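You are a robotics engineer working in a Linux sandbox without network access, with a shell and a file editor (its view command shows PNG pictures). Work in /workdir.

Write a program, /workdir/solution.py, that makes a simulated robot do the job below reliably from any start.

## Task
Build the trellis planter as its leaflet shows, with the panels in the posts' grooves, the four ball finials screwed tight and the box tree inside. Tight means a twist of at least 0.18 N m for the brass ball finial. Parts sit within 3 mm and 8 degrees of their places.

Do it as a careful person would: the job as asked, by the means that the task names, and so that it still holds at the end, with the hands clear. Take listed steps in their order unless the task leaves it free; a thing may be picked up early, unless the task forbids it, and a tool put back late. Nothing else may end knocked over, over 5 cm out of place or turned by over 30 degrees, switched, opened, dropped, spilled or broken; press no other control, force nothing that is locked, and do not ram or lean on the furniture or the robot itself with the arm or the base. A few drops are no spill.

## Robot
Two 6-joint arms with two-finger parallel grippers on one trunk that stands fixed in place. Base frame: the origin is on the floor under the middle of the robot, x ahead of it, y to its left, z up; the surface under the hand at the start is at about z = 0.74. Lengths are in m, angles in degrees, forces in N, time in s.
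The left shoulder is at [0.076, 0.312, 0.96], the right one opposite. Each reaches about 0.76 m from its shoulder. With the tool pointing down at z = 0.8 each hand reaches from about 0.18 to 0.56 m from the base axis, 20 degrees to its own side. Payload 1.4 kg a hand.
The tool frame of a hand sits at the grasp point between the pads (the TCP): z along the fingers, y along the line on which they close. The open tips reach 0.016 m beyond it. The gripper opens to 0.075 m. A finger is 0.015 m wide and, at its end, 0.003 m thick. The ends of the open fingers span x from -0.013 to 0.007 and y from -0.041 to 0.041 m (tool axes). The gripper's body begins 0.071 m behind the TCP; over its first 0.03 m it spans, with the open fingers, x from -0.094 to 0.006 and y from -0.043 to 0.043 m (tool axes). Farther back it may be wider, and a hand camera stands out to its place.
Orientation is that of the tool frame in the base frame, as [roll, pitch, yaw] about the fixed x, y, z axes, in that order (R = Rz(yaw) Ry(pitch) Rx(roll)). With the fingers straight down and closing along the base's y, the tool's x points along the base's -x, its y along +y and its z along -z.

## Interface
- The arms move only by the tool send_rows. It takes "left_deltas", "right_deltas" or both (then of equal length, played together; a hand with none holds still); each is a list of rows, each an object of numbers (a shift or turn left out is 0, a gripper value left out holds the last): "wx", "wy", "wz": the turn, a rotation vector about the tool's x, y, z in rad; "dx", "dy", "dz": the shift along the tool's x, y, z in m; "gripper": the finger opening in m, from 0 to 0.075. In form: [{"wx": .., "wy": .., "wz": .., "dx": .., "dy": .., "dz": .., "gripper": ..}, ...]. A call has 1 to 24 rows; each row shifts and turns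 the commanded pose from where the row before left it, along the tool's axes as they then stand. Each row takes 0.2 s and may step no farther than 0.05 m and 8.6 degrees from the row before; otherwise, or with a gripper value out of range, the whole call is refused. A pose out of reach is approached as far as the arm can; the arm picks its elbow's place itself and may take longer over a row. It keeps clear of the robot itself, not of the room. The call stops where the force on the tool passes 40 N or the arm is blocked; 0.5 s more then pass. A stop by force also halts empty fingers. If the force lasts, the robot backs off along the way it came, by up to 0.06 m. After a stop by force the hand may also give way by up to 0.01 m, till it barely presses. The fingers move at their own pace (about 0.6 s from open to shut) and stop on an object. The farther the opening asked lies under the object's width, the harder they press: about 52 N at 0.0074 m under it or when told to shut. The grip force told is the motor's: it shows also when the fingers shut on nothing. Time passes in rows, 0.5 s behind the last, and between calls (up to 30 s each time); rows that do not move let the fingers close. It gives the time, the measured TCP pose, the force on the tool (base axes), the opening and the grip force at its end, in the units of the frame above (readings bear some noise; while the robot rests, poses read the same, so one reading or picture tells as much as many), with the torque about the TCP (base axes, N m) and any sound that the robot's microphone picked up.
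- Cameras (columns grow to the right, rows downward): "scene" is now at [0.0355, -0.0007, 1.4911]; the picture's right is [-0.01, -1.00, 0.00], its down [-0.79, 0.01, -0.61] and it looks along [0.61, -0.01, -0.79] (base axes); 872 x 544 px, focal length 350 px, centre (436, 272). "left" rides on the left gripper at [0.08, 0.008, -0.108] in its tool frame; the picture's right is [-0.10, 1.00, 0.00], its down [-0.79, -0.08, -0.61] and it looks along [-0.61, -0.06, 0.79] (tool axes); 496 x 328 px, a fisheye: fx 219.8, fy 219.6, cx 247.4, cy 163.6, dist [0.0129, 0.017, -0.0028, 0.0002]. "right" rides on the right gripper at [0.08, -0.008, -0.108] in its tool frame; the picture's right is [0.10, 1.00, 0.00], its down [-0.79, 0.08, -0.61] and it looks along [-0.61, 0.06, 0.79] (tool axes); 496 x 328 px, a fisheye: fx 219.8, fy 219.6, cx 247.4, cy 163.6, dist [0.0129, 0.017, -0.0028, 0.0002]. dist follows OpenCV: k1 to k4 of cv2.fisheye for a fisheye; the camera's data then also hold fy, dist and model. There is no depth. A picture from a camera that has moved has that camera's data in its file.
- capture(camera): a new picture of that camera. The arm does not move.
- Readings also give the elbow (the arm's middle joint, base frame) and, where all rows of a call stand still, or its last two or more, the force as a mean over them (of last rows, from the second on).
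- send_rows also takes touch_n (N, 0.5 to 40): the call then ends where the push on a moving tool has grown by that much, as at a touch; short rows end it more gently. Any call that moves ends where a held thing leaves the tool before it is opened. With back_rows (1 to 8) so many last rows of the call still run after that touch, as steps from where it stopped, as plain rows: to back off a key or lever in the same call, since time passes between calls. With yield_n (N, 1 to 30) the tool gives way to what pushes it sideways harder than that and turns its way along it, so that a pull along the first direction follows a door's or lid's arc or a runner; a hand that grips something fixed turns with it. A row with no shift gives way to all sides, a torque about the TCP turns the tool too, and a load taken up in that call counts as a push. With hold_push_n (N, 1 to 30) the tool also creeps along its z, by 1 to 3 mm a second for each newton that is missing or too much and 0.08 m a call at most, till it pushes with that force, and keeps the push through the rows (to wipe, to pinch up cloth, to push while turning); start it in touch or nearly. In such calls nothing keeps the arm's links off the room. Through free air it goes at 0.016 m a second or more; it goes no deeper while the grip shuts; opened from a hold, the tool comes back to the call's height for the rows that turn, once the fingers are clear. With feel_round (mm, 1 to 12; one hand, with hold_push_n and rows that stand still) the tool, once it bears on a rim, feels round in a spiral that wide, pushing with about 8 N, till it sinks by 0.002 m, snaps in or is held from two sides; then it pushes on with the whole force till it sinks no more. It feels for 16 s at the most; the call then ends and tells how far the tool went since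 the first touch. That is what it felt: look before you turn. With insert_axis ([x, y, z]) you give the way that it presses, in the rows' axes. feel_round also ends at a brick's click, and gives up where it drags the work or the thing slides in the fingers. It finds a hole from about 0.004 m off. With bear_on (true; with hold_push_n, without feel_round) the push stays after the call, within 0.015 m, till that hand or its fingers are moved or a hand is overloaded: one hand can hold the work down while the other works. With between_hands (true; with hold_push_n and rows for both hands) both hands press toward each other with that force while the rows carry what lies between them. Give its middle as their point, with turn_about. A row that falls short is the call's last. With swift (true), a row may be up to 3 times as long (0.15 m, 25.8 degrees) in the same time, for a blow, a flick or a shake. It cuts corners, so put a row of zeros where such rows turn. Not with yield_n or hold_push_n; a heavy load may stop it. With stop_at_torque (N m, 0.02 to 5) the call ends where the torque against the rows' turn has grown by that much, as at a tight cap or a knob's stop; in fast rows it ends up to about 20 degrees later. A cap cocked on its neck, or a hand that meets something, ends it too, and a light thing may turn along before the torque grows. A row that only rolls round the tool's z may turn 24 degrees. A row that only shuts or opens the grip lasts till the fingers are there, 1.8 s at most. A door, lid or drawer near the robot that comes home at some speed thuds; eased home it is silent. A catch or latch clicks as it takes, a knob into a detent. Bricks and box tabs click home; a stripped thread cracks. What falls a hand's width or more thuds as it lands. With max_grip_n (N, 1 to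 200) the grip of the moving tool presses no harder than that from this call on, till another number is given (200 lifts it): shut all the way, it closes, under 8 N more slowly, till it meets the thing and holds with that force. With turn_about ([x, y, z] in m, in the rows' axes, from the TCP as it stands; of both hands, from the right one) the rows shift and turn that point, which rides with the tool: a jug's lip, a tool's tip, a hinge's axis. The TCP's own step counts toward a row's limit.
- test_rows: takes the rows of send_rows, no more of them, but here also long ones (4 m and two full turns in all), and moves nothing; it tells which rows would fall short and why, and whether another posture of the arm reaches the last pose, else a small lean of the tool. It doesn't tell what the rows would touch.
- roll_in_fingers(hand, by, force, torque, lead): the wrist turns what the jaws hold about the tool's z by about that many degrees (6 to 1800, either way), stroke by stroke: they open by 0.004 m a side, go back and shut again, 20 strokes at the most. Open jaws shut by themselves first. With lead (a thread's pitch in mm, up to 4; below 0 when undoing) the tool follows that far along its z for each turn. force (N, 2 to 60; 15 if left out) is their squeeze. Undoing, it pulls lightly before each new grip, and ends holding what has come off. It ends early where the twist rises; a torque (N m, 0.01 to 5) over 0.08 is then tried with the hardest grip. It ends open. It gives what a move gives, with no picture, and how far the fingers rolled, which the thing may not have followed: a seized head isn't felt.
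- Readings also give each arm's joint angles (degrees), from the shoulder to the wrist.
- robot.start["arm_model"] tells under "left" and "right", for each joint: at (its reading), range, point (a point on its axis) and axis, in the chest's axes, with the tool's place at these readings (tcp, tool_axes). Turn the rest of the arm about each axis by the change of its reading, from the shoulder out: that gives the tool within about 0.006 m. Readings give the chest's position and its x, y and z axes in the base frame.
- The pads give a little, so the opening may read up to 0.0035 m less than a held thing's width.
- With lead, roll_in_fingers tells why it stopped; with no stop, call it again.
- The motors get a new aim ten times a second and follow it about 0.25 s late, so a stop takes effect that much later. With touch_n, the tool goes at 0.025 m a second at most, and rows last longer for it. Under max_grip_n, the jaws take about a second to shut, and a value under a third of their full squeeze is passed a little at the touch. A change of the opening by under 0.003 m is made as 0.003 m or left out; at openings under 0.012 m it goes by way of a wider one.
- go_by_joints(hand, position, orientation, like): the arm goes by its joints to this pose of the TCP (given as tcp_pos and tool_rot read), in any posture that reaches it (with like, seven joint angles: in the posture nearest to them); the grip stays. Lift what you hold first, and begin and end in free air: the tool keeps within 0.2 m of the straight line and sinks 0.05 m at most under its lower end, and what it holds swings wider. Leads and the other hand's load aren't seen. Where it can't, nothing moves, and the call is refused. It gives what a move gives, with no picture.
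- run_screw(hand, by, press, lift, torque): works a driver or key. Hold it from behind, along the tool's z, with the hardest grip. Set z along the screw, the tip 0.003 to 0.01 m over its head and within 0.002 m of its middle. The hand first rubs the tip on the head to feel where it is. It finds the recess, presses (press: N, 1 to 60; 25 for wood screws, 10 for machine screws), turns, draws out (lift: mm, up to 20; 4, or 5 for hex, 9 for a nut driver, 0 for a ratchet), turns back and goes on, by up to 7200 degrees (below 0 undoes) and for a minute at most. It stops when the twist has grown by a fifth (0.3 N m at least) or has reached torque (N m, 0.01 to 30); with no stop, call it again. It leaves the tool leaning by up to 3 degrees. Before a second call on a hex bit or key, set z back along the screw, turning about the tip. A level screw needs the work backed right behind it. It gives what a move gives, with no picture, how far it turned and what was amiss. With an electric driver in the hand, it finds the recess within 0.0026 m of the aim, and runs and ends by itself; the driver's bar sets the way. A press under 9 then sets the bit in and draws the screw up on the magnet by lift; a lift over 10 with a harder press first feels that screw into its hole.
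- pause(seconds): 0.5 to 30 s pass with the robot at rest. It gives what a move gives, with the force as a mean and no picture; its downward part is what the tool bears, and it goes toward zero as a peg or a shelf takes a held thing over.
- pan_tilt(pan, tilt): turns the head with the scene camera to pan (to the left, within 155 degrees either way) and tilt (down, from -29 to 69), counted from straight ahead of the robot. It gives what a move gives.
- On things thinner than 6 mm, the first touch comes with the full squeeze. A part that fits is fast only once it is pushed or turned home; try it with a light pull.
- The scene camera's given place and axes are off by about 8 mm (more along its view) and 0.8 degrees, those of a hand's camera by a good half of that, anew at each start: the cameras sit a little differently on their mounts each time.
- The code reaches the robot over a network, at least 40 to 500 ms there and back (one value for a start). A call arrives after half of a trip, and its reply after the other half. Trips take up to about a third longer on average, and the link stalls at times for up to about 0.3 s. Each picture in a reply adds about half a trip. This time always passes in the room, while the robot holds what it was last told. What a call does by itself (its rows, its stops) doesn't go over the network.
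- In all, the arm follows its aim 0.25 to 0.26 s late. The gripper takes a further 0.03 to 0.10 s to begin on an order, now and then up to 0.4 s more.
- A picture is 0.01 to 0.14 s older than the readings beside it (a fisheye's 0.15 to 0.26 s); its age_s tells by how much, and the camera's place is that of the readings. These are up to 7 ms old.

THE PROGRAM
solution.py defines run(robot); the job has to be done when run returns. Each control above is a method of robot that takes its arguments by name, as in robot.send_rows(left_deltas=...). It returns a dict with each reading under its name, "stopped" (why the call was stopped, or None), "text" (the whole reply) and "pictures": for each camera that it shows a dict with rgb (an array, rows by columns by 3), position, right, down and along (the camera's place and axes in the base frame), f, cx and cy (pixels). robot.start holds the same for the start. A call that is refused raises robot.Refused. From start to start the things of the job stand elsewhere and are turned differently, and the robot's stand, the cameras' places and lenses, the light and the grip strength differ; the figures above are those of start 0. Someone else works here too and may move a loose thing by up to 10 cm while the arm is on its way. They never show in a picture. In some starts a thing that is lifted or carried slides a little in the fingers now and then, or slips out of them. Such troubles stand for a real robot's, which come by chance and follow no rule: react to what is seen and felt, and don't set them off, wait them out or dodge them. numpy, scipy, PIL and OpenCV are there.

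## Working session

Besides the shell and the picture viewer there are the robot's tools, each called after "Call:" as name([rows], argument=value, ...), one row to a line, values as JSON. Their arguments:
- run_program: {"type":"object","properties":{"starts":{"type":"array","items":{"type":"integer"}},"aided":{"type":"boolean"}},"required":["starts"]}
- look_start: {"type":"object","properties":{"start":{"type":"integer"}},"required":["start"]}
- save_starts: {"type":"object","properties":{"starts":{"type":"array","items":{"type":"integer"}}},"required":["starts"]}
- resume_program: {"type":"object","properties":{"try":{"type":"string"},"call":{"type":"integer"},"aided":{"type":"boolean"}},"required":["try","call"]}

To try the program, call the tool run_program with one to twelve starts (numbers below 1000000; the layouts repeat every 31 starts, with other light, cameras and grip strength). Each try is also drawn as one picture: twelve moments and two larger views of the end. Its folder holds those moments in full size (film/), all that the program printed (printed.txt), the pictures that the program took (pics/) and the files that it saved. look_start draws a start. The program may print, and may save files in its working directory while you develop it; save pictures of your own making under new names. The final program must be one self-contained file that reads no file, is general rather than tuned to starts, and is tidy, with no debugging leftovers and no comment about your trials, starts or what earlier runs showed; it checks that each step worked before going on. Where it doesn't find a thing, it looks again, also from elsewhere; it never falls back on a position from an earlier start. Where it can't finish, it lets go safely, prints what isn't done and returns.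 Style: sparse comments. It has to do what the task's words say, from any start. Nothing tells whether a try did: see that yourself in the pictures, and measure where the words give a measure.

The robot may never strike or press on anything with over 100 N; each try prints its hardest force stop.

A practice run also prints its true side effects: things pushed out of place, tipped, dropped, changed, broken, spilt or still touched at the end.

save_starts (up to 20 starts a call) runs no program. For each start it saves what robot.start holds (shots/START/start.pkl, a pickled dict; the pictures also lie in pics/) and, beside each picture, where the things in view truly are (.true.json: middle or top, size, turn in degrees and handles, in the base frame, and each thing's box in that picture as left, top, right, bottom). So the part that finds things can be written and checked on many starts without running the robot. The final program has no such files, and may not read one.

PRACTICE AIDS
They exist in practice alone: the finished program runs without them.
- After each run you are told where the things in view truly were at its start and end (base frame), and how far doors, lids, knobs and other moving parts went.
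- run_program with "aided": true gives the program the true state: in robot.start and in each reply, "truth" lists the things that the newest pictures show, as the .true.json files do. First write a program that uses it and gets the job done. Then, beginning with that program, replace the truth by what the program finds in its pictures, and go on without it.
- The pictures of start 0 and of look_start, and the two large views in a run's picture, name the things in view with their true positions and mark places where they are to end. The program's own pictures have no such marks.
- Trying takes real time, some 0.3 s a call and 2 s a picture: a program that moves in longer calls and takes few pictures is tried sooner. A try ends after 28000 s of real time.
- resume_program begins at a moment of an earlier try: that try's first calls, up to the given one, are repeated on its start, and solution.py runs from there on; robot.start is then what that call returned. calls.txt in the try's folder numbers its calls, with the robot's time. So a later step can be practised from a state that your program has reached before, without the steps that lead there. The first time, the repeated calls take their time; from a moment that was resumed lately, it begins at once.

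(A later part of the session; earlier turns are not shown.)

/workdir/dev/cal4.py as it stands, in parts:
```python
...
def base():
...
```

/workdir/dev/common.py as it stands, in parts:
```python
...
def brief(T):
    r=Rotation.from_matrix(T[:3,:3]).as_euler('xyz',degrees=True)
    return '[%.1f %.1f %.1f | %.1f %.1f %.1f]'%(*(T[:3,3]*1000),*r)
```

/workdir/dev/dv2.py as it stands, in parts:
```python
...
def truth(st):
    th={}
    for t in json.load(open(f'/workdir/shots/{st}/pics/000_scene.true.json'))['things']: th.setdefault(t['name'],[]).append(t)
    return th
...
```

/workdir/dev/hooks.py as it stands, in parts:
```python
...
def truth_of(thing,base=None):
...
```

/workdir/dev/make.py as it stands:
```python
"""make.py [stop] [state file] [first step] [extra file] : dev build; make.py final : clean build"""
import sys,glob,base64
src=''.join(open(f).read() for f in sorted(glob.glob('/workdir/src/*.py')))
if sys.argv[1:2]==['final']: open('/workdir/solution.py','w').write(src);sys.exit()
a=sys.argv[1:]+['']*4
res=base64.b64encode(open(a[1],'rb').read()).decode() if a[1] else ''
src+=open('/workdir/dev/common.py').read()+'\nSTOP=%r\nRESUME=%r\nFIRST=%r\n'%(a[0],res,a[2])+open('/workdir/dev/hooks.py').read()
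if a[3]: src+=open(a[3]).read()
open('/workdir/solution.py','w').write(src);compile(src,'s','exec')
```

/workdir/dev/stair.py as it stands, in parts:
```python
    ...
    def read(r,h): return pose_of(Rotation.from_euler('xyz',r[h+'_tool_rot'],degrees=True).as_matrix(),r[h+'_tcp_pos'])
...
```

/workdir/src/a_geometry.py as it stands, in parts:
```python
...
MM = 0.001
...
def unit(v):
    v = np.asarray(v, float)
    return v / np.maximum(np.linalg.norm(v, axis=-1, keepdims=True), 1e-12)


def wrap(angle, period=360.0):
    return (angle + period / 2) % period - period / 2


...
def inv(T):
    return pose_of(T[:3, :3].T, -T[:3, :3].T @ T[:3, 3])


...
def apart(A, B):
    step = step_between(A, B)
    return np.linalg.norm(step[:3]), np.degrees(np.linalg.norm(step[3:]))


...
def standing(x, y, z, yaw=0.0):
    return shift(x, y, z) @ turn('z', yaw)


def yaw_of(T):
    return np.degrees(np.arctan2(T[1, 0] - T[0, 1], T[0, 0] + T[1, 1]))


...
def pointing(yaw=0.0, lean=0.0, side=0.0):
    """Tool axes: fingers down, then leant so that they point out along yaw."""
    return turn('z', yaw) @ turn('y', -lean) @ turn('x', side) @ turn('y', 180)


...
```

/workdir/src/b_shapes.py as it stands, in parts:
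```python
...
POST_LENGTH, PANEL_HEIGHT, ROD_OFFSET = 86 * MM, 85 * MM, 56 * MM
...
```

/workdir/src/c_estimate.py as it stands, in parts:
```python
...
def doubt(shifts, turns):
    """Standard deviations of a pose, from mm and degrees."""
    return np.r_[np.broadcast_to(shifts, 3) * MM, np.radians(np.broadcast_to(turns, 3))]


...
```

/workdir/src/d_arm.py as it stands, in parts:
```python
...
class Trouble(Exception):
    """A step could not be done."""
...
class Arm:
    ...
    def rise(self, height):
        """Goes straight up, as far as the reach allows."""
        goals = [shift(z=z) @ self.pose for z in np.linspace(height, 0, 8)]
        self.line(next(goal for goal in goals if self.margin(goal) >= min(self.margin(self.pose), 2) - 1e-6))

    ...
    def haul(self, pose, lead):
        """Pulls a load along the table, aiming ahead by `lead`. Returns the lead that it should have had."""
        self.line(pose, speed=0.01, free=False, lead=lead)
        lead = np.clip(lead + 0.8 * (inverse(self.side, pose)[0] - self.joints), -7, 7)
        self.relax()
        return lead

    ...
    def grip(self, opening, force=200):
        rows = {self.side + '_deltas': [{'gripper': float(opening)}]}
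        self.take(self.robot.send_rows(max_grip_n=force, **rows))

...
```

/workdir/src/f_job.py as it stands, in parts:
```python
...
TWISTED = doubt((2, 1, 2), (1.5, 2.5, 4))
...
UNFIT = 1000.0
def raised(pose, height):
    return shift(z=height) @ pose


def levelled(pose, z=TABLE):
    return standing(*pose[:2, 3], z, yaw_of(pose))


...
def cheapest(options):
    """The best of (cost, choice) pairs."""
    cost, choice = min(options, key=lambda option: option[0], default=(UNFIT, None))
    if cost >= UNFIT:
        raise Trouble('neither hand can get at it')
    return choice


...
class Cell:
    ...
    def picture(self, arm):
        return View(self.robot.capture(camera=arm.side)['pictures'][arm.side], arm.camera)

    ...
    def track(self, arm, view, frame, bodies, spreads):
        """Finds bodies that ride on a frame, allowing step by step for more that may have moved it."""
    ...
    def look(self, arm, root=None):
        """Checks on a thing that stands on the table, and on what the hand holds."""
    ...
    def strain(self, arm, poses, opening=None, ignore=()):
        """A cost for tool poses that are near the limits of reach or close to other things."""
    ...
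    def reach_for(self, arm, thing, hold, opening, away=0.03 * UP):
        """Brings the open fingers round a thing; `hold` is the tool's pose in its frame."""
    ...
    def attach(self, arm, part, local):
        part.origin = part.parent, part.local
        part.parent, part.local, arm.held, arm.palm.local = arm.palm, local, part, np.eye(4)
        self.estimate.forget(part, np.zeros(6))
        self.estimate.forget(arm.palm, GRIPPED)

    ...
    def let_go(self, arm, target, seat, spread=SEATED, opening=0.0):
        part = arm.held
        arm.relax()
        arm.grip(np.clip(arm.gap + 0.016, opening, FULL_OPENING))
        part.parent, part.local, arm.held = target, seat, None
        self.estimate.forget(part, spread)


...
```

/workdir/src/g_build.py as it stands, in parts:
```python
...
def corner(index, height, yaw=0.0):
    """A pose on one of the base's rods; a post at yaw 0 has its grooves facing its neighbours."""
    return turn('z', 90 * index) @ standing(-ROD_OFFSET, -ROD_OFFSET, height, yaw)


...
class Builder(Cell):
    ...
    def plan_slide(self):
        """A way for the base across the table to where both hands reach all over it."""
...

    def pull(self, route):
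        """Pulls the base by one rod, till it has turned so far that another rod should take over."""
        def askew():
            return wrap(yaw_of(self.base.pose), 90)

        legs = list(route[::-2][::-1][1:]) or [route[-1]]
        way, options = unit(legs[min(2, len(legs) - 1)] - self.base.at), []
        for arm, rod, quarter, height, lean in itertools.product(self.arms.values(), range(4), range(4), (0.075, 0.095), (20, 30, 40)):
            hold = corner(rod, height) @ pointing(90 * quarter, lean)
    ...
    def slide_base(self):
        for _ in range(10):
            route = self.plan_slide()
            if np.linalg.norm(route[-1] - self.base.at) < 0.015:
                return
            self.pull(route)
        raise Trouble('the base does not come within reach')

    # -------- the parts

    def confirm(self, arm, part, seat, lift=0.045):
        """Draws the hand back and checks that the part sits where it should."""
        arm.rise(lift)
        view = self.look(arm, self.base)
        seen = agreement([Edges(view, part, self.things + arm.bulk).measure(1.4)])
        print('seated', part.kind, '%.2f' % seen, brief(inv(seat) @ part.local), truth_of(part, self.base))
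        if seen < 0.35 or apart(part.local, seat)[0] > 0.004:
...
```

```bash
cd /workdir/dev && cat dv2.py; python - <<'E'
from dv2 import *
for k in range(31):
    th=truth(k);b=th['slate base'][0]
    try: print(k,b['centre'][:2],round((b['yaw']+45)%90-45),'tree',th['potted box tree'][0]['centre'][:2],'rim',th['square top rim'][0]['centre'][:2],'panels',np.round(np.mean([t['centre'] for t in th['trellis panel']],0)[:2],3),th['trellis panel'][0]['yaw'],'fin',np.round(np.mean([t['centre'] for t in th['brass ball finial']],0)[:2],3))
    except Exception as e: print(k,e)
E
```

```text
import glob,pickle,json,sys,os,gzip,io
import cv2,numpy as np
def load(names,dev=True):
    g={'__name__':'sol'}
    for f in sorted(glob.glob('/workdir/src/*.py')):
        if os.path.basename(f)[0] in names: exec(compile(open(f).read(),f,'exec'),g)
    if dev: exec(compile(open('/workdir/dev/common.py').read(),'common','exec'),g)
    g.pop('__name__')
    return g
def mosaic(ims, cols, out=None):
    h=max(i.shape[0] for i in ims); w=max(i.shape[1] for i in ims)
    rows=(len(ims)+cols-1)//cols
    M=np.zeros((rows*h,cols*w,3),np.uint8)
    for k,i in enumerate(ims):
        M[(k//cols)*h:(k//cols)*h+i.shape[0],(k%cols)*w:(k%cols)*w+i.shape[1]]=i
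    if out: cv2.imwrite(out,M)
    return M
def truth(st):
    th={}
    for t in json.load(open(f'/workdir/shots/{st}/pics/000_scene.true.json'))['things']: th.setdefault(t['name'],[]).append(t)
    return th
np.set_printoptions(suppress=True,linewidth=190,precision=2)
0 [0.524, 0.031] 1 tree [0.645, -0.251] rim [0.46, -0.157] panels [0.56 0.42] -100.0 fin [ 0.45 -0.33]
1 [0.527, 0.024] -2 tree [0.67, -0.243] rim [0.473, -0.174] panels [0.49 0.34] -115.0 fin [ 0.44 -0.32]
2 [0.545, 0.043] -2 tree [0.628, -0.133] rim [0.422, -0.175] panels [0.37 0.39] -77.0 fin [ 0.43 -0.36]
3 [0.56, 0.013] -35 tree [0.67, -0.228] rim [0.519, -0.192] panels [0.45 0.36] -73.0 fin [ 0.43 -0.31]
4 [0.545, -0.007] 6 tree [0.701, -0.218] rim [0.531, -0.193] panels [0.46 0.37] -66.0 fin [ 0.43 -0.32]
5 [0.546, 0.028] 9 tree [0.669, -0.245] rim [0.465, -0.158] panels [0.51 0.34] -73.0 fin [ 0.43 -0.34]
6 [0.515, 0.027] 0 tree [0.613, -0.246] rim [0.373, -0.179] panels [0.51 0.42] -87.0 fin [ 0.47 -0.34]
7 [0.538, 0.015] 2 tree [0.657, -0.21] rim [0.409, -0.187] panels [0.47 0.39] -83.0 fin [ 0.46 -0.29]
8 [0.549, -0.036] 4 tree [0.67, -0.297] rim [0.507, -0.217] panels [0.45 0.34] -90.0 fin [ 0.43 -0.34]
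9 [0.563, 0.033] -12 tree [0.67, -0.213] rim [0.472, -0.171] panels [0.49 0.35] -86.0 fin [ 0.53 -0.31]
10 [0.552, 0.035] -10 tree [0.623, -0.171] rim [0.385, -0.176] panels [0.45 0.39] -96.0 fin [ 0.51 -0.31]
11 [0.55, 0.022] 30 tree [0.61, -0.27] rim [0.465, -0.177] panels [0.43 0.39] -81.0 fin [ 0.44 -0.35]
12 [0.554, 0.011] -27 tree [0.619, -0.256] rim [0.449, -0.198] panels [0.53 0.33] -96.0 fin [ 0.43 -0.34]
13 [0.566, -0.032] -24 tree [0.661, -0.292] rim [0.522, -0.228] panels [0.51 0.33] -67.0 fin [ 0.51 -0.39]
14 [0.537, -0.002] -17 tree [0.676, -0.191] rim [0.515, -0.203] panels [0.52 0.32] -94.0 fin [ 0.46 -0.31]
15 [0.555, 0.016] -33 tree [0.645, -0.223] rim [0.478, -0.19] panels [0.41 0.4 ] -100.0 fin [ 0.39 -0.32]
16 [0.534, 0.027] 24 tree [0.613, -0.259] rim [0.446, -0.186] panels [0.45 0.38] -109.0 fin [ 0.42 -0.33]
17 [0.566, 0.026] 34 tree [0.619, -0.19] rim [0.352, -0.131] panels [0.42 0.41] -111.0 fin [ 0.46 -0.32]
18 [0.554, 0.041] -38 tree [0.615, -0.215] rim [0.479, -0.176] panels [0.46 0.41] -101.0 fin [ 0.43 -0.3 ]
19 [0.51, -0.007] -2 tree [0.616, -0.243] rim [0.424, -0.192] panels [0.45 0.33] -83.0 fin [ 0.43 -0.32]
20 [0.563, 0.014] -33 tree [0.613, -0.191] rim [0.453, -0.183] panels [0.41 0.37] -62.0 fin [ 0.44 -0.34]
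21 [0.564, 0.009] -3 tree [0.622, -0.255] rim [0.447, -0.19] panels [0.37 0.37] -74.0 fin [ 0.4 -0.3]
22 [0.522, -0.011] 9 tree [0.608, -0.181] rim [0.388, -0.201] panels [0.45 0.34] -84.0 fin [ 0.56 -0.34]
23 [0.545, 0.013] -13 tree [0.631, -0.236] rim [0.463, -0.181] panels [0.47 0.39] -111.0 fin [ 0.45 -0.33]
24 [0.563, 0.009] 0 tree [0.643, -0.238] rim [0.415, -0.187] panels [0.43 0.38] -104.0 fin [ 0.47 -0.33]
25 [0.523, 0.022] 9 tree [0.609, -0.214] rim [0.454, -0.182] panels [0.45 0.36] -99.0 fin [ 0.4  -0.33]
26 [0.521, 0.079] 2 tree [0.611, -0.164] rim [0.456, -0.107] panels [0.42 0.36] -84.0 fin [ 0.46 -0.27]
27 [0.563, 0.027] 12 tree [0.652, -0.161] rim [0.343, -0.147] panels [0.51 0.34] -66.0 fin [ 0.47 -0.35]
28 [0.541, -0.008] -6 tree [0.707, -0.228] rim [0.558, -0.194] panels [0.48 0.42] -78.0 fin [ 0.42 -0.27]
29 [0.618, 0.016] 11 tree [0.69, -0.146] rim [0.459, -0.166] panels [0.52 0.34] -66.0 fin [ 0.47 -0.34]
30 [0.526, 0.006] -14 tree [0.669, -0.181] rim [0.464, -0.184] panels [0.54 0.33] -119.0 fin [ 0.51 -0.31]
```

```bash
cd /workdir && python - <<'E'
import re
s=open('src/g_build.py').read()
a=s.index('    def pull(self, route):');b=s.index('    # -------- the parts')
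s=s[:a]+'''    def askew(self):
        return wrap(yaw_of(self.base.pose), 90)

    def pull(self, route):
        """Pulls the base by one rod and turns it square, till another rod should take over."""
        spots = list(route[::-2][::-1][1:]) + [route[-1]] * 2
        turns = np.minimum(6.0 * np.arange(1, len(spots) + 1), abs(self.askew())) * np.sign(self.askew())
        legs = [standing(*spot, yaw_of(self.base.pose) - by) for spot, by in zip(spots, turns)]
        way, options = unit(spots[:3][-1] - self.base.at), []
        for arm, rod, quarter, lean in itertools.product(self.arms.values(), range(4), range(4), (20, 30, 40)):
            hold = corner(rod, 0.075) @ pointing(90 * quarter, lean)
            start = self.base.pose @ hold
            cost = self.strain(arm, [raised(start, 0.06)])
            cost += self.strain(arm, [start], 0.03) if cost < UNFIT else 0
            count = 0
            while cost < UNFIT and count < len(legs) and self.strain(arm, [legs[count] @ hold], 0.03, [self.base]) < 20:
                count += 1
            if count >= 2:
                lever = (start[:3, 3] - self.base.at) / ROD_OFFSET
                drift = np.sign(np.cross(lever, way)[2])
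                cost += 3 * drift * self.askew() - 8 * lever @ way - 4 * min(count, 6) + lean / 10
                options.append((cost, (arm, hold, legs[:count], drift)))
        arm, hold, legs, drift = cheapest(options)
        print('pull', arm.side, brief(hold), len(legs), drift, self.askew())
        self.reach_for(arm, self.base, hold, 0.04)
        arm.grip(0)
        if arm.gap < 5 * MM:
            raise Trouble('the fingers missed the rod')
        self.attach(arm, self.base, inv(hold))
        lead = np.zeros(6)
        try:
            for leg in legs:
                lead = arm.haul(leg @ hold, lead)
                self.track(arm, self.picture(arm), arm.palm, [self.base], (TWISTED, 2 * TWISTED))
                print('leg', brief(leg), brief(self.base.pose), arm.gap, lead, truth_of('slate base'))
                if drift * self.askew() > 7 or apart(leg, self.base.pose)[0] > 0.05:
                    break
        finally:
            self.let_go(arm, None, levelled(self.base.pose), doubt((5, 5, 0.3), (0.1, 0.1, 3)), 0.04)
            arm.rise(0.06)
        self.look(arm, self.base)

    def slide_base(self):
        for _ in range(10):
            route = self.plan_slide()
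            if np.linalg.norm(route[-1] - self.base.at) < 0.015 and abs(self.askew()) < 10:
                return
            self.pull(route)
        raise Trouble('the base does not come within reach')

'''+s[b:]
open('src/g_build.py','w').write(s)
E
cd dev && time python dry.py 2>&1 | tail -32
```

```text
0 calls 337 base [0.32 0.04] pulls 1 | 3 3 4 7 2 2 13 32 0 0 5 6 5 0 |  
1 calls 343 base [0.32 0.02] pulls 1 | 5 3 3 3 2 2 2 4 0 0 3 5 5 2 |  
2 calls 333 base [0.32 0.03] pulls 1 | 3 3 3 5 2 2 2 2 1 0 5 4 5 0 |  
3 calls 343 base [0.32 0.02] pulls 2 | 3 3 3 5 2 2 2 3 0 0 5 3 5 2 |  
4 calls 344 base [0.32 0.02] pulls 2 | 3 3 3 5 3 2 2 2 0 0 3 5 5 3 |  
5 calls 336 base [0.32 0.03] pulls 1 | 3 3 5 7 2 2 2 12 0 0 5 4 5 2 |  
6 calls 335 base [0.32 0.03] pulls 1 | 3 3 3 6 2 2 2 19 1 0 5 12 18 0 |  
7 calls 335 base [0.32 0.03] pulls 1 | 3 3 3 5 2 2 2 5 1 0 4 5 10 1 |  
8 calls 342 base [0.32 0.02] pulls 1 | 3 3 3 5 3 2 2 2 0 5 0 3 8 2 |  
9 calls 351 base [0.32 0.03] pulls 2 | 3 3 3 5 2 2 2 10 1 5 0 5 20 2 |  
10 calls 335 base [0.32 0.03] pulls 1 | 3 3 3 5 2 2 2 2 0 0 5 5 8 0 |  
11 calls 336 base [0.32 0.02] pulls 1 | 3 3 3 5 2 2 2 3 0 5 0 3 5 0 |  
12 calls 348 base [0.32 0.02] pulls 2 | 3 3 4 6 2 3 3 19 0 0 6 3 6 0 |  
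13 calls 344 base [0.32 0.02] pulls 2 | 3 3 6 8 3 2 2 10 0 0 3 5 14 1 |  
14 calls 347 base [0.32 0.02] pulls 2 | 3 3 3 6 2 3 2 18 0 0 3 5 12 2 |  
15 calls 342 base [0.32 0.02] pulls 1 | 5 3 3 3 2 2 2 3 0 0 3 5 5 0 |  
16 calls 339 base [0.32 0.03] pulls 1 | 3 3 3 5 2 2 2 2 1 0 4 5 12 0 |  
17 calls 340 base [0.32 0.06] pulls 1 | 3 3 3 5 2 2 2 2 1 1 5 6 12 0 |  
18 calls 346 base [0.32 0.03] pulls 2 | 3 3 3 5 2 2 2 2 0 0 5 4 22 0 |  
19 calls 333 base [0.32 0.02] pulls 1 | 3 3 3 5 2 2 2 3 0 0 3 8 5 0 |  
20 calls 344 base [0.32 0.02] pulls 2 | 3 3 5 3 2 2 2 3 0 10 0 3 5 0 |  
21 calls 343 base [0.32 0.02] pulls 2 | 3 3 3 5 2 2 2 3 0 0 5 3 5 0 |  
22 calls 336 base [0.32 0.02] pulls 1 | 3 3 3 5 2 2 2 3 0 0 12 7 6 0 |  
23 calls 337 base [0.32 0.02] pulls 1 | 5 3 3 3 2 2 2 3 0 0 8 5 5 0 | prepare m2 r99 
24 calls 336 base [0.32 0.03] pulls 1 | 3 3 3 5 2 2 2 2 1 4 6 0 9 0 |  
25 calls 338 base [0.32 0.02] pulls 1 | 5 3 3 3 2 2 2 3 0 0 5 3 5 0 |  
26 calls 329 base [0.33 0.07] pulls 1 | 3 3 4 3 2 2 2 2 1 0 12 6 5 0 |  
27 calls 338 base [0.32 0.05] pulls 1 | 3 3 6 8 2 2 2 10 1 0 5 6 12 2 |  
28 calls 348 base [0.32 0.02] pulls 2 | 3 3 3 5 3 2 2 9 0 0 3 5 5 4 |  
29 calls 348 base [0.32 0.02] pulls 2 | 3 4 6 9 3 2 2 13 0 0 3 5 6 3 |  
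30 calls 336 base [0.32 0.02] pulls 1 | 3 3 3 5 2 2 4 18 0 3 1 12 6 2 |  
real	4m16.890s
user	4m6.501s
sys	0m10.461s
```

```bash
cd /workdir && python dev/make.py
```

```text
(no output)
```

Call:
run_program(starts=[0,3,9,17,29], aided=true)

```text
start 0: the program ran to its end; ended at 1078 s after 377 calls; force stops 0; side effects: tp ball1 is still touched; picture: runs/020_start0/film.png
truly, at the start (base frame, m): slate base middle [0.524, 0.031, 0.807], turned -89.0 degrees; grooved corner post middle [0.454, 0.304, 0.791], turned -100.0 degrees; trellis panel middle [0.477, 0.432, 0.792], turned -100.0 degrees; grooved corner post middle [0.511, 0.294, 0.791], turned -10.0 degrees; trellis panel middle [0.534, 0.422, 0.792], turned -100.0 degrees; grooved corner post middle [0.568, 0.284, 0.791], turned 80.0 degrees; trellis panel middle [0.591, 0.412, 0.792], turned -100.0 degrees; grooved corner post middle [0.625, 0.273, 0.791], turned 170.0 degrees; trellis panel middle [0.648, 0.401, 0.792], turned -100.0 degrees; square top rim middle [0.46, -0.157, 0.762], turned -99.0 degrees; potted box tree middle [0.645, -0.251, 0.838], turned -94.0 degrees; brass ball finial middle [0.429, -0.28, 0.756], turned -66.0 degrees; brass ball finial middle [0.335, -0.364, 0.756], turned -105.0 degrees; brass ball finial middle [0.52, -0.306, 0.756], turned -75.0 degrees; brass ball finial middle [0.53, -0.382, 0.756], turned -115.0 degrees; glass drip pan middle [0.433, 0.555, 0.75], turned -90.0 degrees
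truly, at the end (base frame, m): slate base middle [0.319, 0.037, 0.807], turned -89.0 degrees; grooved corner post middle [0.374, 0.093, 0.809], turned 179.0 degrees; trellis panel middle [0.32, -0.02, 0.808], turned -179.0 degrees; grooved corner post middle [0.262, 0.092, 0.809], turned -90.0 degrees; trellis panel middle [0.374, 0.037, 0.808], turned 91.0 degrees; grooved corner post middle [0.263, -0.02, 0.809], turned 1.0 degrees; trellis panel middle [0.317, 0.093, 0.808], turned 1.0 degrees; grooved corner post middle [0.375, -0.018, 0.809], turned 91.0 degrees; trellis panel middle [0.262, 0.037, 0.808], turned -89.0 degrees; square top rim middle [0.319, 0.037, 0.857], turned -89.0 degrees; potted box tree middle [0.645, -0.251, 0.838], turned -94.0 degrees; brass ball finial middle [0.375, 0.095, 0.89], turned -41.0 degrees; brass ball finial middle [0.52, -0.306, 0.756], turned -75.0 degrees; brass ball finial middle [0.53, -0.382, 0.756], turned -115.0 degrees; rim rest middle [0.46, -0.157, 0.748], turned -99.0 degrees; glass drip pan middle [0.433, 0.555, 0.75], turned -90.0 degrees
~~~~~~~^^^^^^^^^^^^^^^^^^^^^^^^^^^^^^^^^
  File "solution.py", line 883, in line
    raise Trouble('a pose is out of reach')
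<run_path>.Trouble: a pose is out of reach
Traceback (most recent call last):
  File "solution.py", line 1629, in run
    try: step();break
         ~~~~^^
  File "solution.py", line 1479, in set_finial
    self.insert(arm, self.base, seat, THREAD_LENGTH)
    ~~~~~~~~~~~^^^^^^^^^^^^^^^^^^^^^^^^^^^^^^^^^^^^^
  File "solution.py", line 1223, in insert
    arm.line(goal(entry + 0.015), free=False)
    ~~~~~~~~^^^^^^^^^^^^^^^^^^^^^^^^^^^^^^^^^
  File "solution.py", line 883, in line
    raise Trouble('a pose is out of reach')
<run_path>.Trouble: a pose is out of reach
left errors [-1.045 -0.226  0.568 -0.481 -0.222  2.307] friction [0.415 1.457 0.949 0.718 0.628 0.748] sag [ 0.229  0.262 -0.177 -0.033  0.206 -0.048]
right errors [ 0.203  0.078  0.081 -1.18  -0.088 -0.852] friction [0.342 1.257 0.836 0.728 0.814 0.557] sag [-0.02  -0.332  0.082 -0.114 -0.169 -0.143]

start 3: the program ran to its end; ended at 545 s after 205 calls; force stops 0; side effects: tp post2 is still touched; picture: runs/020_start3/film.png
truly, at the start (base frame, m): slate base middle [0.56, 0.013, 0.807], turned -125.0 degrees; grooved corner post middle [0.405, 0.21, 0.791], turned -73.0 degrees; trellis panel middle [0.367, 0.334, 0.792], turned -73.0 degrees; grooved corner post middle [0.46, 0.227, 0.791], turned 17.0 degrees; trellis panel middle [0.422, 0.351, 0.792], turned -73.0 degrees; grooved corner post middle [0.516, 0.244, 0.791], turned 107.0 degrees; trellis panel middle [0.478, 0.368, 0.792], turned -73.0 degrees; grooved corner post middle [0.571, 0.261, 0.791], turned -163.0 degrees; trellis panel middle [0.533, 0.385, 0.792], turned -73.0 degrees; square top rim middle [0.519, -0.192, 0.762], turned -93.0 degrees; potted box tree middle [0.67, -0.228, 0.838], turned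 -82.0 degrees; brass ball finial middle [0.331, -0.173, 0.756], turned -112.0 degrees; brass ball finial middle [0.401, -0.379, 0.756], turned -76.0 degrees; brass ball finial middle [0.499, -0.311, 0.756], turned -100.0 degrees; brass ball finial middle [0.503, -0.376, 0.756], turned -128.0 degrees; glass drip pan middle [0.483, 0.555, 0.75], turned -90.0 degrees
truly, at the end (base frame, m): slate base middle [0.32, 0.021, 0.807], turned -90.0 degrees; grooved corner post middle [0.264, 0.077, 0.809], turned -90.0 degrees; trellis panel middle [0.367, 0.334, 0.792], turned -73.0 degrees; grooved corner post middle [0.263, -0.035, 0.809], turned 0.0 degrees; trellis panel middle [0.422, 0.351, 0.792], turned -73.0 degrees; grooved corner post middle [0.373, 0.076, 0.934], turned -180.0 degrees; trellis panel middle [0.478, 0.368, 0.792], turned -73.0 degrees; grooved corner post middle [0.571, 0.261, 0.791], turned -163.0 degrees; trellis panel middle [0.533, 0.385, 0.792], turned -73.0 degrees; square top rim middle [0.519, -0.192, 0.762], turned -93.0 degrees; potted box tree middle [0.67, -0.228, 0.838], turned -82.0 degrees; brass ball finial middle [0.331, -0.173, 0.756], turned -112.0 degrees; brass ball finial middle [0.401, -0.379, 0.756], turned -76.0 degrees; brass ball finial middle [0.499, -0.311, 0.756], turned -100.0 degrees; brass ball finial middle [0.503, -0.376, 0.756], turned -128.0 degrees; panel rack middle [0.466, 0.307, 0.753], turned -73.0 degrees
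t(arm, self.base, seat, STUD_TOP - SLAB_TOP, release)
    ~~~~~~~~~~~^^^^^^^^^^^^^^^^^^^^^^^^^^^^^^^^^^^^^^^^^^^^^^^^^^^^
  File "solution.py", line 1226, in insert
    raise Trouble(f'the {part.kind} does not go in')
<run_path>.Trouble: the post does not go in
Traceback (most recent call last):
  File "solution.py", line 1629, in run
    try: step();break
         ~~~~^^
  File "solution.py", line 1421, in set_post
    self.insert(arm, self.base, seat, STUD_TOP - SLAB_TOP, release)
    ~~~~~~~~~~~^^^^^^^^^^^^^^^^^^^^^^^^^^^^^^^^^^^^^^^^^^^^^^^^^^^^
  File "solution.py", line 1226, in insert
    raise Trouble(f'the {part.kind} does not go in')
<run_path>.Trouble: the post does not go in
left errors [-0.023 -0.27   0.194 -2.021  0.139 -0.645] friction [0.465 1.35  0.973 0.745 0.727 0.722] sag [ 0.06  -0.286 -0.234 -0.023  0.045  0.179]
right errors [-0.564 -0.17   0.002 -1.915 -0.834 -4.676] friction [0.419 1.142 1.068 0.734 0.671 0.501] sag [-0.071 -0.082 -0.123  0.026 -0.051 -0.036]

start 9: the program ran to its end; ended at 1163 s after 398 calls; force stops 0; side effects: tp ball1 is still touched; picture: runs/020_start9/film.png
truly, at the start (base frame, m): slate base middle [0.563, 0.033, 0.807], turned -102.0 degrees; grooved corner post middle [0.416, 0.212, 0.791], turned -86.0 degrees; trellis panel middle [0.407, 0.341, 0.792], turned -86.0 degrees; grooved corner post middle [0.474, 0.216, 0.791], turned 4.0 degrees; trellis panel middle [0.465, 0.345, 0.792], turned -86.0 degrees; grooved corner post middle [0.532, 0.22, 0.791], turned 94.0 degrees; trellis panel middle [0.523, 0.35, 0.792], turned -86.0 degrees; grooved corner post middle [0.59, 0.224, 0.791], turned -176.0 degrees; trellis panel middle [0.581, 0.354, 0.792], turned -86.0 degrees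; square top rim middle [0.472, -0.171, 0.762], turned -65.0 degrees; potted box tree middle [0.67, -0.213, 0.838], turned -111.0 degrees; brass ball finial middle [0.583, -0.318, 0.756], turned -68.0 degrees; brass ball finial middle [0.409, -0.329, 0.756], turned -107.0 degrees; brass ball finial middle [0.644, -0.296, 0.756], turned -85.0 degrees; brass ball finial middle [0.487, -0.305, 0.756], turned -92.0 degrees; panel rack middle [0.498, 0.293, 0.753], turned -86.0 degrees
truly, at the end (base frame, m): slate base middle [0.334, 0.025, 0.807], turned -90.0 degrees; grooved corner post middle [0.278, 0.082, 0.809], turned -90.0 degrees; trellis panel middle [0.333, -0.03, 0.808], turned 0.0 degrees; grooved corner post middle [0.277, -0.03, 0.809], turned 1.0 degrees; trellis panel middle [0.389, 0.024, 0.808], turned -90.0 degrees; grooved corner post middle [0.39, 0.081, 0.809], turned 178.0 degrees; trellis panel middle [0.277, 0.025, 0.808], turned -90.0 degrees; grooved corner post middle [0.389, -0.031, 0.809], turned 90.0 degrees; trellis panel middle [0.334, 0.082, 0.808], turned 0.0 degrees; square top rim middle [0.333, 0.026, 0.857], turned -90.0 degrees; potted box tree middle [0.67, -0.213, 0.838], turned -111.0 degrees; brass ball finial middle [0.583, -0.318, 0.756], turned -68.0 degrees; brass ball finial middle [0.391, -0.028, 0.904], turned -63.0 degrees; brass ball finial middle [0.644, -0.296, 0.756], turned -85.0 degrees; brass ball finial middle [0.487, -0.305, 0.756], turned -92.0 degrees; rim rest middle [0.472, -0.171, 0.748], turned -65.0 degrees
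"solution.py", line 1479, in set_finial
    self.insert(arm, self.base, seat, THREAD_LENGTH)
    ~~~~~~~~~~~^^^^^^^^^^^^^^^^^^^^^^^^^^^^^^^^^^^^^
  File "solution.py", line 1226, in insert
    raise Trouble(f'the {part.kind} does not go in')
<run_path>.Trouble: the finial does not go in
Traceback (most recent call last):
  File "solution.py", line 1629, in run
    try: step();break
         ~~~~^^
  File "solution.py", line 1479, in set_finial
    self.insert(arm, self.base, seat, THREAD_LENGTH)
    ~~~~~~~~~~~^^^^^^^^^^^^^^^^^^^^^^^^^^^^^^^^^^^^^
  File "solution.py", line 1226, in insert
    raise Trouble(f'the {part.kind} does not go in')
<run_path>.Trouble: the finial does not go in
left errors [-0.587  0.241  0.06   2.534  0.06  -1.979] friction [0.525 1.193 0.763 0.586 0.817 0.755] sag [ 0.076 -0.043 -0.573  0.468  0.243  0.254]
right errors [ 0.662 -0.806  1.383 -0.371  0.44   0.609] friction [0.415 1.336 0.89  0.819 0.669 0.678] sag [-0.021 -0.256 -0.557  0.042 -0.062 -0.006]

start 17: the program ran to its end; ended at 327 s after 124 calls; force stops 0; side effects: tp post0 is still touched; picture: runs/020_start17/film.png
truly, at the start (base frame, m): slate base middle [0.566, 0.026, 0.807], turned -56.0 degrees; grooved corner post middle [0.298, 0.314, 0.791], turned -111.0 degrees; trellis panel middle [0.344, 0.436, 0.792], turned -111.0 degrees; grooved corner post middle [0.352, 0.294, 0.791], turned -21.0 degrees; trellis panel middle [0.398, 0.415, 0.792], turned -111.0 degrees; grooved corner post middle [0.406, 0.273, 0.791], turned 69.0 degrees; trellis panel middle [0.452, 0.395, 0.792], turned -111.0 degrees; grooved corner post middle [0.46, 0.253, 0.791], turned 159.0 degrees; trellis panel middle [0.507, 0.374, 0.792], turned -111.0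 degrees; square top rim middle [0.352, -0.131, 0.762], turned -108.0 degrees; potted box tree middle [0.619, -0.19, 0.838], turned -111.0 degrees; brass ball finial middle [0.43, -0.266, 0.756], turned -83.0 degrees; brass ball finial middle [0.288, -0.312, 0.756], turned -102.0 degrees; brass ball finial middle [0.527, -0.323, 0.756], turned -119.0 degrees; brass ball finial middle [0.577, -0.385, 0.756], turned -88.0 degrees; rim rest middle [0.352, -0.131, 0.748], turned -108.0 degrees
truly, at the end (base frame, m): slate base middle [0.328, 0.062, 0.807], turned -80.0 degrees; grooved corner post middle [0.369, 0.127, 0.934], turned -170.0 degrees; trellis panel middle [0.344, 0.436, 0.792], turned -111.0 degrees; grooved corner post middle [0.352, 0.294, 0.791], turned -21.0 degrees; trellis panel middle [0.398, 0.415, 0.792], turned -111.0 degrees; grooved corner post middle [0.406, 0.273, 0.791], turned 69.0 degrees; trellis panel middle [0.452, 0.395, 0.792], turned -111.0 degrees; grooved corner post middle [0.46, 0.253, 0.791], turned 159.0 degrees; trellis panel middle [0.507, 0.374, 0.792], turned -111.0 degrees; square top rim middle [0.352, -0.131, 0.762], turned -108.0 degrees; potted box tree middle [0.619, -0.19, 0.838], turned -111.0 degrees; brass ball finial middle [0.43, -0.266, 0.756], turned -83.0 degrees; brass ball finial middle [0.288, -0.312, 0.756], turned -102.0 degrees; brass ball finial middle [0.527, -0.323, 0.756], turned -119.0 degrees; brass ball finial middle [0.577, -0.385, 0.756], turned -88.0 degrees; panel rack middle [0.406, 0.354, 0.753], turned -111.0 degrees
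t(arm, self.base, seat, STUD_TOP - SLAB_TOP, release)
    ~~~~~~~~~~~^^^^^^^^^^^^^^^^^^^^^^^^^^^^^^^^^^^^^^^^^^^^^^^^^^^^
  File "solution.py", line 1226, in insert
    raise Trouble(f'the {part.kind} does not go in')
<run_path>.Trouble: the post does not go in
Traceback (most recent call last):
  File "solution.py", line 1629, in run
    try: step();break
         ~~~~^^
  File "solution.py", line 1421, in set_post
    self.insert(arm, self.base, seat, STUD_TOP - SLAB_TOP, release)
    ~~~~~~~~~~~^^^^^^^^^^^^^^^^^^^^^^^^^^^^^^^^^^^^^^^^^^^^^^^^^^^^
  File "solution.py", line 1226, in insert
    raise Trouble(f'the {part.kind} does not go in')
<run_path>.Trouble: the post does not go in
left errors [ 1.386  0.422 -0.787 -0.835  1.311 -2.859] friction [0.525 0.886 0.826 0.852 0.651 0.62 ] sag [ 0.009 -0.174 -0.13  -0.058  0.046 -0.038]
right errors [-2.792  0.989 -0.093  4.602  0.746  3.498] friction [0.412 1.205 1.065 0.837 0.678 0.634] sag [ 0.015  0.042 -0.106 -0.133 -0.06  -0.005]

start 29: the program ran to its end; ended at 704 s after 238 calls; force stops 0; side effects: tp post3 is still touched; picture: runs/020_start29/film.png
truly, at the start (base frame, m): slate base middle [0.618, 0.016, 0.807], turned -79.0 degrees; grooved corner post middle [0.494, 0.182, 0.791], turned -66.0 degrees; trellis panel middle [0.441, 0.301, 0.792], turned -66.0 degrees; grooved corner post middle [0.547, 0.206, 0.791], turned 24.0 degrees; trellis panel middle [0.494, 0.324, 0.792], turned -66.0 degrees; grooved corner post middle [0.6, 0.229, 0.791], turned 114.0 degrees; trellis panel middle [0.547, 0.348, 0.792], turned -66.0 degrees; grooved corner post middle [0.653, 0.253, 0.791], turned -156.0 degrees; trellis panel middle [0.6, 0.371, 0.792], turned -66.0 degrees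; square top rim middle [0.459, -0.166, 0.762], turned -87.0 degrees; potted box tree middle [0.69, -0.146, 0.838], turned -75.0 degrees; brass ball finial middle [0.346, -0.287, 0.756], turned -105.0 degrees; brass ball finial middle [0.396, -0.387, 0.756], turned -64.0 degrees; brass ball finial middle [0.542, -0.316, 0.756], turned -78.0 degrees; brass ball finial middle [0.588, -0.374, 0.756], turned -79.0 degrees; glass drip pan middle [0.483, 0.555, 0.75], turned -90.0 degrees
truly, at the end (base frame, m): slate base middle [0.327, 0.022, 0.807], turned -87.0 degrees; grooved corner post middle [0.269, 0.076, 0.809], turned -88.0 degrees; trellis panel middle [0.441, 0.301, 0.792], turned -66.0 degrees; grooved corner post middle [0.275, -0.037, 0.809], turned 2.0 degrees; trellis panel middle [0.494, 0.324, 0.792], turned -66.0 degrees; grooved corner post middle [0.386, -0.031, 0.809], turned 93.0 degrees; trellis panel middle [0.547, 0.348, 0.792], turned -66.0 degrees; grooved corner post middle [0.379, 0.079, 0.934], turned -177.0 degrees; trellis panel middle [0.6, 0.371, 0.792], turned -66.0 degrees; square top rim middle [0.459, -0.166, 0.762], turned -87.0 degrees; potted box tree middle [0.69, -0.146, 0.838], turned -75.0 degrees; brass ball finial middle [0.346, -0.287, 0.756], turned -105.0 degrees; brass ball finial middle [0.396, -0.387, 0.756], turned -64.0 degrees; brass ball finial middle [0.542, -0.316, 0.756], turned -78.0 degrees; brass ball finial middle [0.588, -0.374, 0.756], turned -79.0 degrees; rim rest middle [0.459, -0.166, 0.748], turned -87.0 degrees
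t(arm, self.base, seat, STUD_TOP - SLAB_TOP, release)
    ~~~~~~~~~~~^^^^^^^^^^^^^^^^^^^^^^^^^^^^^^^^^^^^^^^^^^^^^^^^^^^^
  File "solution.py", line 1226, in insert
    raise Trouble(f'the {part.kind} does not go in')
<run_path>.Trouble: the post does not go in
Traceback (most recent call last):
  File "solution.py", line 1629, in run
    try: step();break
         ~~~~^^
  File "solution.py", line 1421, in set_post
    self.insert(arm, self.base, seat, STUD_TOP - SLAB_TOP, release)
    ~~~~~~~~~~~^^^^^^^^^^^^^^^^^^^^^^^^^^^^^^^^^^^^^^^^^^^^^^^^^^^^
  File "solution.py", line 1226, in insert
    raise Trouble(f'the {part.kind} does not go in')
<run_path>.Trouble: the post does not go in
left errors [ 2.181 -0.502  0.443 -2.665  1.49  -0.799] friction [0.391 1.57  1.375 1.256 0.611 0.572] sag [-0.036  0.236 -0.416  0.027 -0.032 -0.016]
right errors [-2.376  1.007 -0.518  3.659  0.035  1.751] friction [0.406 1.095 1.037 1.001 0.719 0.589] sag [-0.03  -0.052 -0.146 -0.091 -0.011 -0.039]
```

```bash
cd /workdir; for s in 3 17 29; do echo "=== $s"; cut -c1-200 runs/020_start$s/printed.txt | grep -E '^(==|way|hover|stroke|down|seated|TROUBLE|   !!)' | head -44; done
```

```text
=== 3
== prepare call 0
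== base call 14
== post 1 call 109
way left [-3.0 0.0 78.5 | 180.0 10.0 180.0] [-56.0 56.0 26.0 | 0.0 0.0 -90.0] 0.002
hover [-0.5 -2.2 112.1 | -0.2 0.3 0.1] TRUE [-56. -58. 139.] yaw 0 tilt 1
stroke [0.2 -0.5 98.2 | 0.1 -0.0 -0.0]
down [1.9 0.7 3.6 | 0.2 -0.4 -0.0]
seated post 0.63 [-0.1 0.1 -0.4 | -0.0 -0.1 -0.6] TRUE [-56. -56.  26.] yaw 0 tilt 0
== post 2 call 138
way left [0.0 3.0 78.5 | 180.0 10.0 90.0] [-56.0 -56.0 26.0 | 0.0 0.0 0.0] 0.002
hover [-1.2 -1.0 113.6 | 0.4 0.5 -0.0] TRUE [ 57. -58. 141.] yaw 0 tilt 0
stroke [0.1 0.0 97.8 | 0.1 -0.1 0.1]
down [0.8 -1.9 2.2 | -0.3 -0.2 0.0]
seated post 0.65 [0.1 0.0 -0.9 | -0.0 0.0 -0.4] TRUE [ 56. -57.  26.] yaw 0 tilt 0
== post 3 call 164
way left [3.0 -0.0 78.5 | 180.0 10.0 -0.0] [56.0 56.0 26.0 | 0.0 0.0 180.0] 0.002
hover [0.2 0.8 115.7 | 0.1 -0.1 -0.6] TRUE [-55.  53. 144.] yaw -1 tilt 0
stroke [1.3 -0.1 104.8 | 0.2 0.2 -0.2]
hover [0.6 -0.5 114.6 | -0.0 -0.1 -0.0] TRUE [-56.  53. 143.] yaw 0 tilt 1
stroke [1.5 -1.1 104.3 | -0.1 -0.2 0.0]
hover [0.3 -0.1 115.2 | 0.1 0.2 -0.3] TRUE [-56.  53. 144.] yaw 0 tilt 1
stroke [0.7 -0.2 105.1 | -0.0 -0.0 -0.1]
hover [-1.1 1.1 118.4 | 0.3 0.3 0.1] TRUE [-55.  54. 147.] yaw 0 tilt 1
stroke [2.1 -1.1 104.1 | -0.0 -0.1 0.0]
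hover [1.5 -0.7 114.4 | -0.1 -0.1 -0.1] TRUE [-56.  52. 143.] yaw 0 tilt 1
stroke [3.8 -2.3 103.8 | -0.3 -0.5 0.2]
TROUBLE post 3 the post does not go in call 204
=== 17
== prepare call 0
== base call 18
== post 1 call 81
way left [3.0 -0.0 78.5 | 180.0 10.0 -0.0] [56.0 56.0 26.0 | 0.0 0.0 180.0] 0.002
hover [0.3 -0.7 110.5 | -0.3 -0.5 0.3] TRUE [-56.9  51.7 139. ] yaw 1 tilt 1
stroke [1.4 -1.5 104.8 | -0.0 -0.1 0.2]
hover [-0.3 0.1 114.9 | 0.0 0.1 -0.1] TRUE [-56.9  51.7 143. ] yaw 0 tilt 1
stroke [0.3 0.2 104.4 | 0.0 0.0 0.0]
hover [0.8 -0.5 114.8 | -0.1 -0.0 0.0] TRUE [-57.1  50.7 143. ] yaw 0 tilt 1
stroke [1.7 -1.2 104.2 | -0.2 -0.2 -0.1]
hover [0.9 -0.6 113.5 | -0.1 -0.1 0.1] TRUE [-57.1  50.7 142. ] yaw 0 tilt 1
stroke [1.5 -1.1 104.5 | -0.2 -0.2 0.1]
hover [0.7 -0.7 116.3 | -0.1 -0.0 0.0] TRUE [-56.9  51.7 145. ] yaw 0 tilt 1
stroke [0.3 -0.2 104.0 | 0.1 0.1 0.0]
TROUBLE post 1 the post does not go in call 123
=== 29
== prepare call 0
== base call 14
== post 1 call 87
way left [-3.0 0.0 78.5 | 180.0 10.0 180.0] [-56.0 56.0 26.0 | 0.0 0.0 -90.0] 0.002
hover [0.3 0.1 116.0 | 0.2 0.2 -0.2] TRUE [-57.  -56.1 144. ] yaw 0 tilt 1
stroke [-1.0 -1.6 105.7 | -0.3 0.4 -0.1]
hover [-1.9 -0.3 111.9 | -0.1 0.3 -0.3] TRUE [-58. -56. 139.] yaw 0 tilt 0
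stroke [-2.6 -2.0 104.9 | -0.5 0.7 -0.2]
hover [-0.3 -0.7 115.1 | 0.2 0.0 -0.1] TRUE [-57.  -56.1 143. ] yaw 0 tilt 1
stroke [-0.5 -0.6 97.2 | -0.2 0.2 0.0]
down [1.4 -0.0 4.1 | 0.0 -0.2 -0.1]
seated post 0.61 [-0.1 0.1 -0.8 | -0.0 -0.0 -0.9] TRUE [-57.  -55.1  26. ] yaw -1 tilt 0
== post 2 call 125
way left [0.0 2.9 78.2 | 180.0 15.0 90.0] [-56.0 -56.0 26.0 | 0.0 0.0 0.0] 0.002
hover [-0.7 0.2 112.5 | 0.5 0.2 -0.1] TRUE [ 55.1 -56.  139. ] yaw 0 tilt 0
stroke [-1.0 0.8 97.5 | 0.3 0.2 -0.0]
down [0.5 -1.1 3.6 | -0.2 -0.1 -0.1]
seated post 0.74 [0.2 -0.1 -0.2 | 0.0 0.1 -0.6] TRUE [ 56.1 -56.   26. ] yaw -1 tilt 0
== post 3 call 153
way left [0.0 2.7 77.7 | 180.0 25.0 90.0] [56.0 -56.0 26.0 | 0.0 0.0 90.0] 0.002
hover [-0.2 0.3 114.6 | 0.1 -0.2 -0.0] TRUE [ 56.9  54.1 141. ] yaw 0 tilt 1
stroke [0.8 1.1 106.8 | -0.2 0.3 -0.0]
hover [-0.1 1.0 116.1 | 0.2 -0.1 0.2] TRUE [ 56.9  53.1 142. ] yaw 1 tilt 1
stroke [-0.6 0.1 98.9 | 0.1 -0.1 0.1]
down [-1.9 -2.3 0.6 | -0.5 0.3 -0.0]
seated post 0.77 [0.2 -0.2 0.6 | 0.1 0.1 0.2] TRUE [56.  56.1 26. ] yaw 0 tilt 0
== post 4 call 185
way left [2.5 -0.0 77.3 | 180.0 35.0 -0.0] [56.0 56.0 26.0 | 0.0 0.0 180.0] 0.002
TROUBLE post 4 the fingers do not get round the post call 193
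way left [2.5 -0.0 77.3 | 180.0 35.0 -0.0] [56.0 56.0 26.0 | 0.0 0.0 180.0] 0.002
hover [0.7 -1.2 114.1 | -0.3 -0.4 -0.1] TRUE [-57.3  53.1 141. ] yaw 0 tilt 1
stroke [0.0 -2.1 106.6 | -0.9 0.3 0.0]
hover [2.1 -1.9 107.5 | -0.8 -0.8 -0.2] TRUE [-57.3  53.1 134. ] yaw 0 tilt 1
stroke [1.6 -1.5 105.7 | 0.1 0.0 0.2]
hover [-0.5 0.2 115.4 | -0.3 -0.2 0.0] TRUE [-55.2  55.  142. ] yaw 0 tilt 1
stroke [1.6 -1.7 106.0 | -0.4 -0.2 -0.1]
hover [3.4 -1.7 107.5 | -0.7 -0.9 -0.0] TRUE [-57.4  52.1 133. ] yaw 0 tilt 1
stroke [2.3 -1.3 105.7 | 0.1 -0.0 -0.0]
hover [0.8 0.1 114.7 | -0.0 -0.1 -0.0] TRUE [-56.3  54.  141. ] yaw 0 tilt 1
stroke [1.3 -0.8 106.2 | -0.2 -0.1 -0.2]
TROUBLE post 4 the post does not go in call 237
```

```bash
cd /workdir && cut -c1-200 runs/020_start17/printed.txt | sed -n '/== post 1/,/TROUBLE/p' | head -42
```

```text
== post 1 call 81
plan 3.4000000000000004
way left [3.0 -0.0 78.5 | 180.0 10.0 -0.0] [56.0 56.0 26.0 | 0.0 0.0 180.0] 0.002
   look 31 call 86 panel+post+rack 0.85 moved [-2.2  6.3 -2.8] [ 0.6  0.7 -0.4] (0.8s)
   look 32 call 88 panel+post+rack 0.84 moved [ 0.1 -0.  -0.1] [ 0.1  0.  -0.1] (0.8s)
   look 33 call 90 panel+post+rack 0.83 moved [0.2 0.3 0. ] [ 0.  -0.   0.1] (0.8s)
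   look 34 call 94 post 0.72 moved [0.2 0.  0.2] [-0.  -0.8 -0. ] (0.2s)
   look 35 call 98 base 0.79 moved [2.1 0.6 1.8] [-0.2 -0.2  0.9] (0.2s)
   look 36 call 98 post 0.75 moved [-0.6 -0.1 -0.2] [-0.1  0.2  0.1] (0.2s)
   look 37 call 100 base 0.82 moved [-0.7  0.9 -0.2] [ 0.1  0.1 -0.2] (0.2s)
   look 38 call 100 post 0.81 moved [-0.2 -0.  -0.5] [-0.  -0.2  0. ] (0.2s)
hover [0.3 -0.7 110.5 | -0.3 -0.5 0.3] TRUE [-56.9  51.7 139. ] yaw 1 tilt 1
stroke [1.4 -1.5 104.8 | -0.0 -0.1 0.2]
   look 39 call 103 base 0.81 moved [-0.5 -0.2  0.2] [-0.   0.   0.1] (0.2s)
   look 40 call 103 post 0.76 moved [-0.2 -0.  -0. ] [-0. -0.  0.] (0.2s)
   look 41 call 105 base 0.83 moved [ 0.6 -0.1  0.1] [-0.   0.   0.1] (0.2s)
   look 42 call 105 post 0.83 moved [-0.1 -0.  -0.3] [-0.  -0.1  0. ] (0.2s)
hover [-0.3 0.1 114.9 | 0.0 0.1 -0.1] TRUE [-56.9  51.7 143. ] yaw 0 tilt 1
stroke [0.3 0.2 104.4 | 0.0 0.0 0.0]
   look 43 call 108 base 0.83 moved [-0.8  0.2 -0. ] [ 0.   0.1 -0.1] (0.2s)
   look 44 call 108 post 0.75 moved [-0.1 -0.   0. ] [-0.  0.  0.] (0.1s)
   look 45 call 110 base 0.81 moved [ 0.9 -0.6  0.5] [-0.1 -0.   0. ] (0.2s)
   look 46 call 110 post 0.78 moved [-0.1 -0.  -0.2] [-0. -0.  0.] (0.1s)
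hover [0.8 -0.5 114.8 | -0.1 -0.0 0.0] TRUE [-57.1  50.7 143. ] yaw 0 tilt 1
stroke [1.7 -1.2 104.2 | -0.2 -0.2 -0.1]
   look 47 call 113 base 0.84 moved [-1.   0.8 -0.3] [ 0.1  0.1 -0.1] (0.2s)
   look 48 call 113 post 0.76 moved [-0.1 -0.   0. ] [-0.  0.  0.] (0.1s)
   look 49 call 115 base 0.81 moved [ 0.2 -0.1  0.1] [-0.  0.  0.] (0.2s)
   look 50 call 115 post 0.81 moved [ 0.  -0.  -0.1] [-0.  -0.1  0. ] (0.1s)
hover [0.9 -0.6 113.5 | -0.1 -0.1 0.1] TRUE [-57.1  50.7 142. ] yaw 0 tilt 1
stroke [1.5 -1.1 104.5 | -0.2 -0.2 0.1]
   look 51 call 118 base 0.84 moved [-0.3 -0.1  0. ] [-0.   0.   0.1] (0.2s)
   look 52 call 118 post 0.79 moved [-0. -0.  0.] [-0.  0.  0.] (0.1s)
   look 53 call 120 base 0.81 moved [ 0.4 -0.3  0.2] [-0.  0.  0.] (0.2s)
   look 54 call 120 post 0.79 moved [-0.1 -0.  -0.2] [-0.  0. -0.] (0.1s)
hover [0.7 -0.7 116.3 | -0.1 -0.0 0.0] TRUE [-56.9  51.7 145. ] yaw 0 tilt 1
stroke [0.3 -0.2 104.0 | 0.1 0.1 0.0]
   look 55 call 123 base 0.82 moved [-0.7  0.  -0. ] [0.  0.1 0. ] (0.2s)
   look 56 call 123 post 0.76 moved [ 0.  -0.   0.2] [-0.  0.  0.] (0.1s)
TROUBLE post 1 the post does not go in call 123
```

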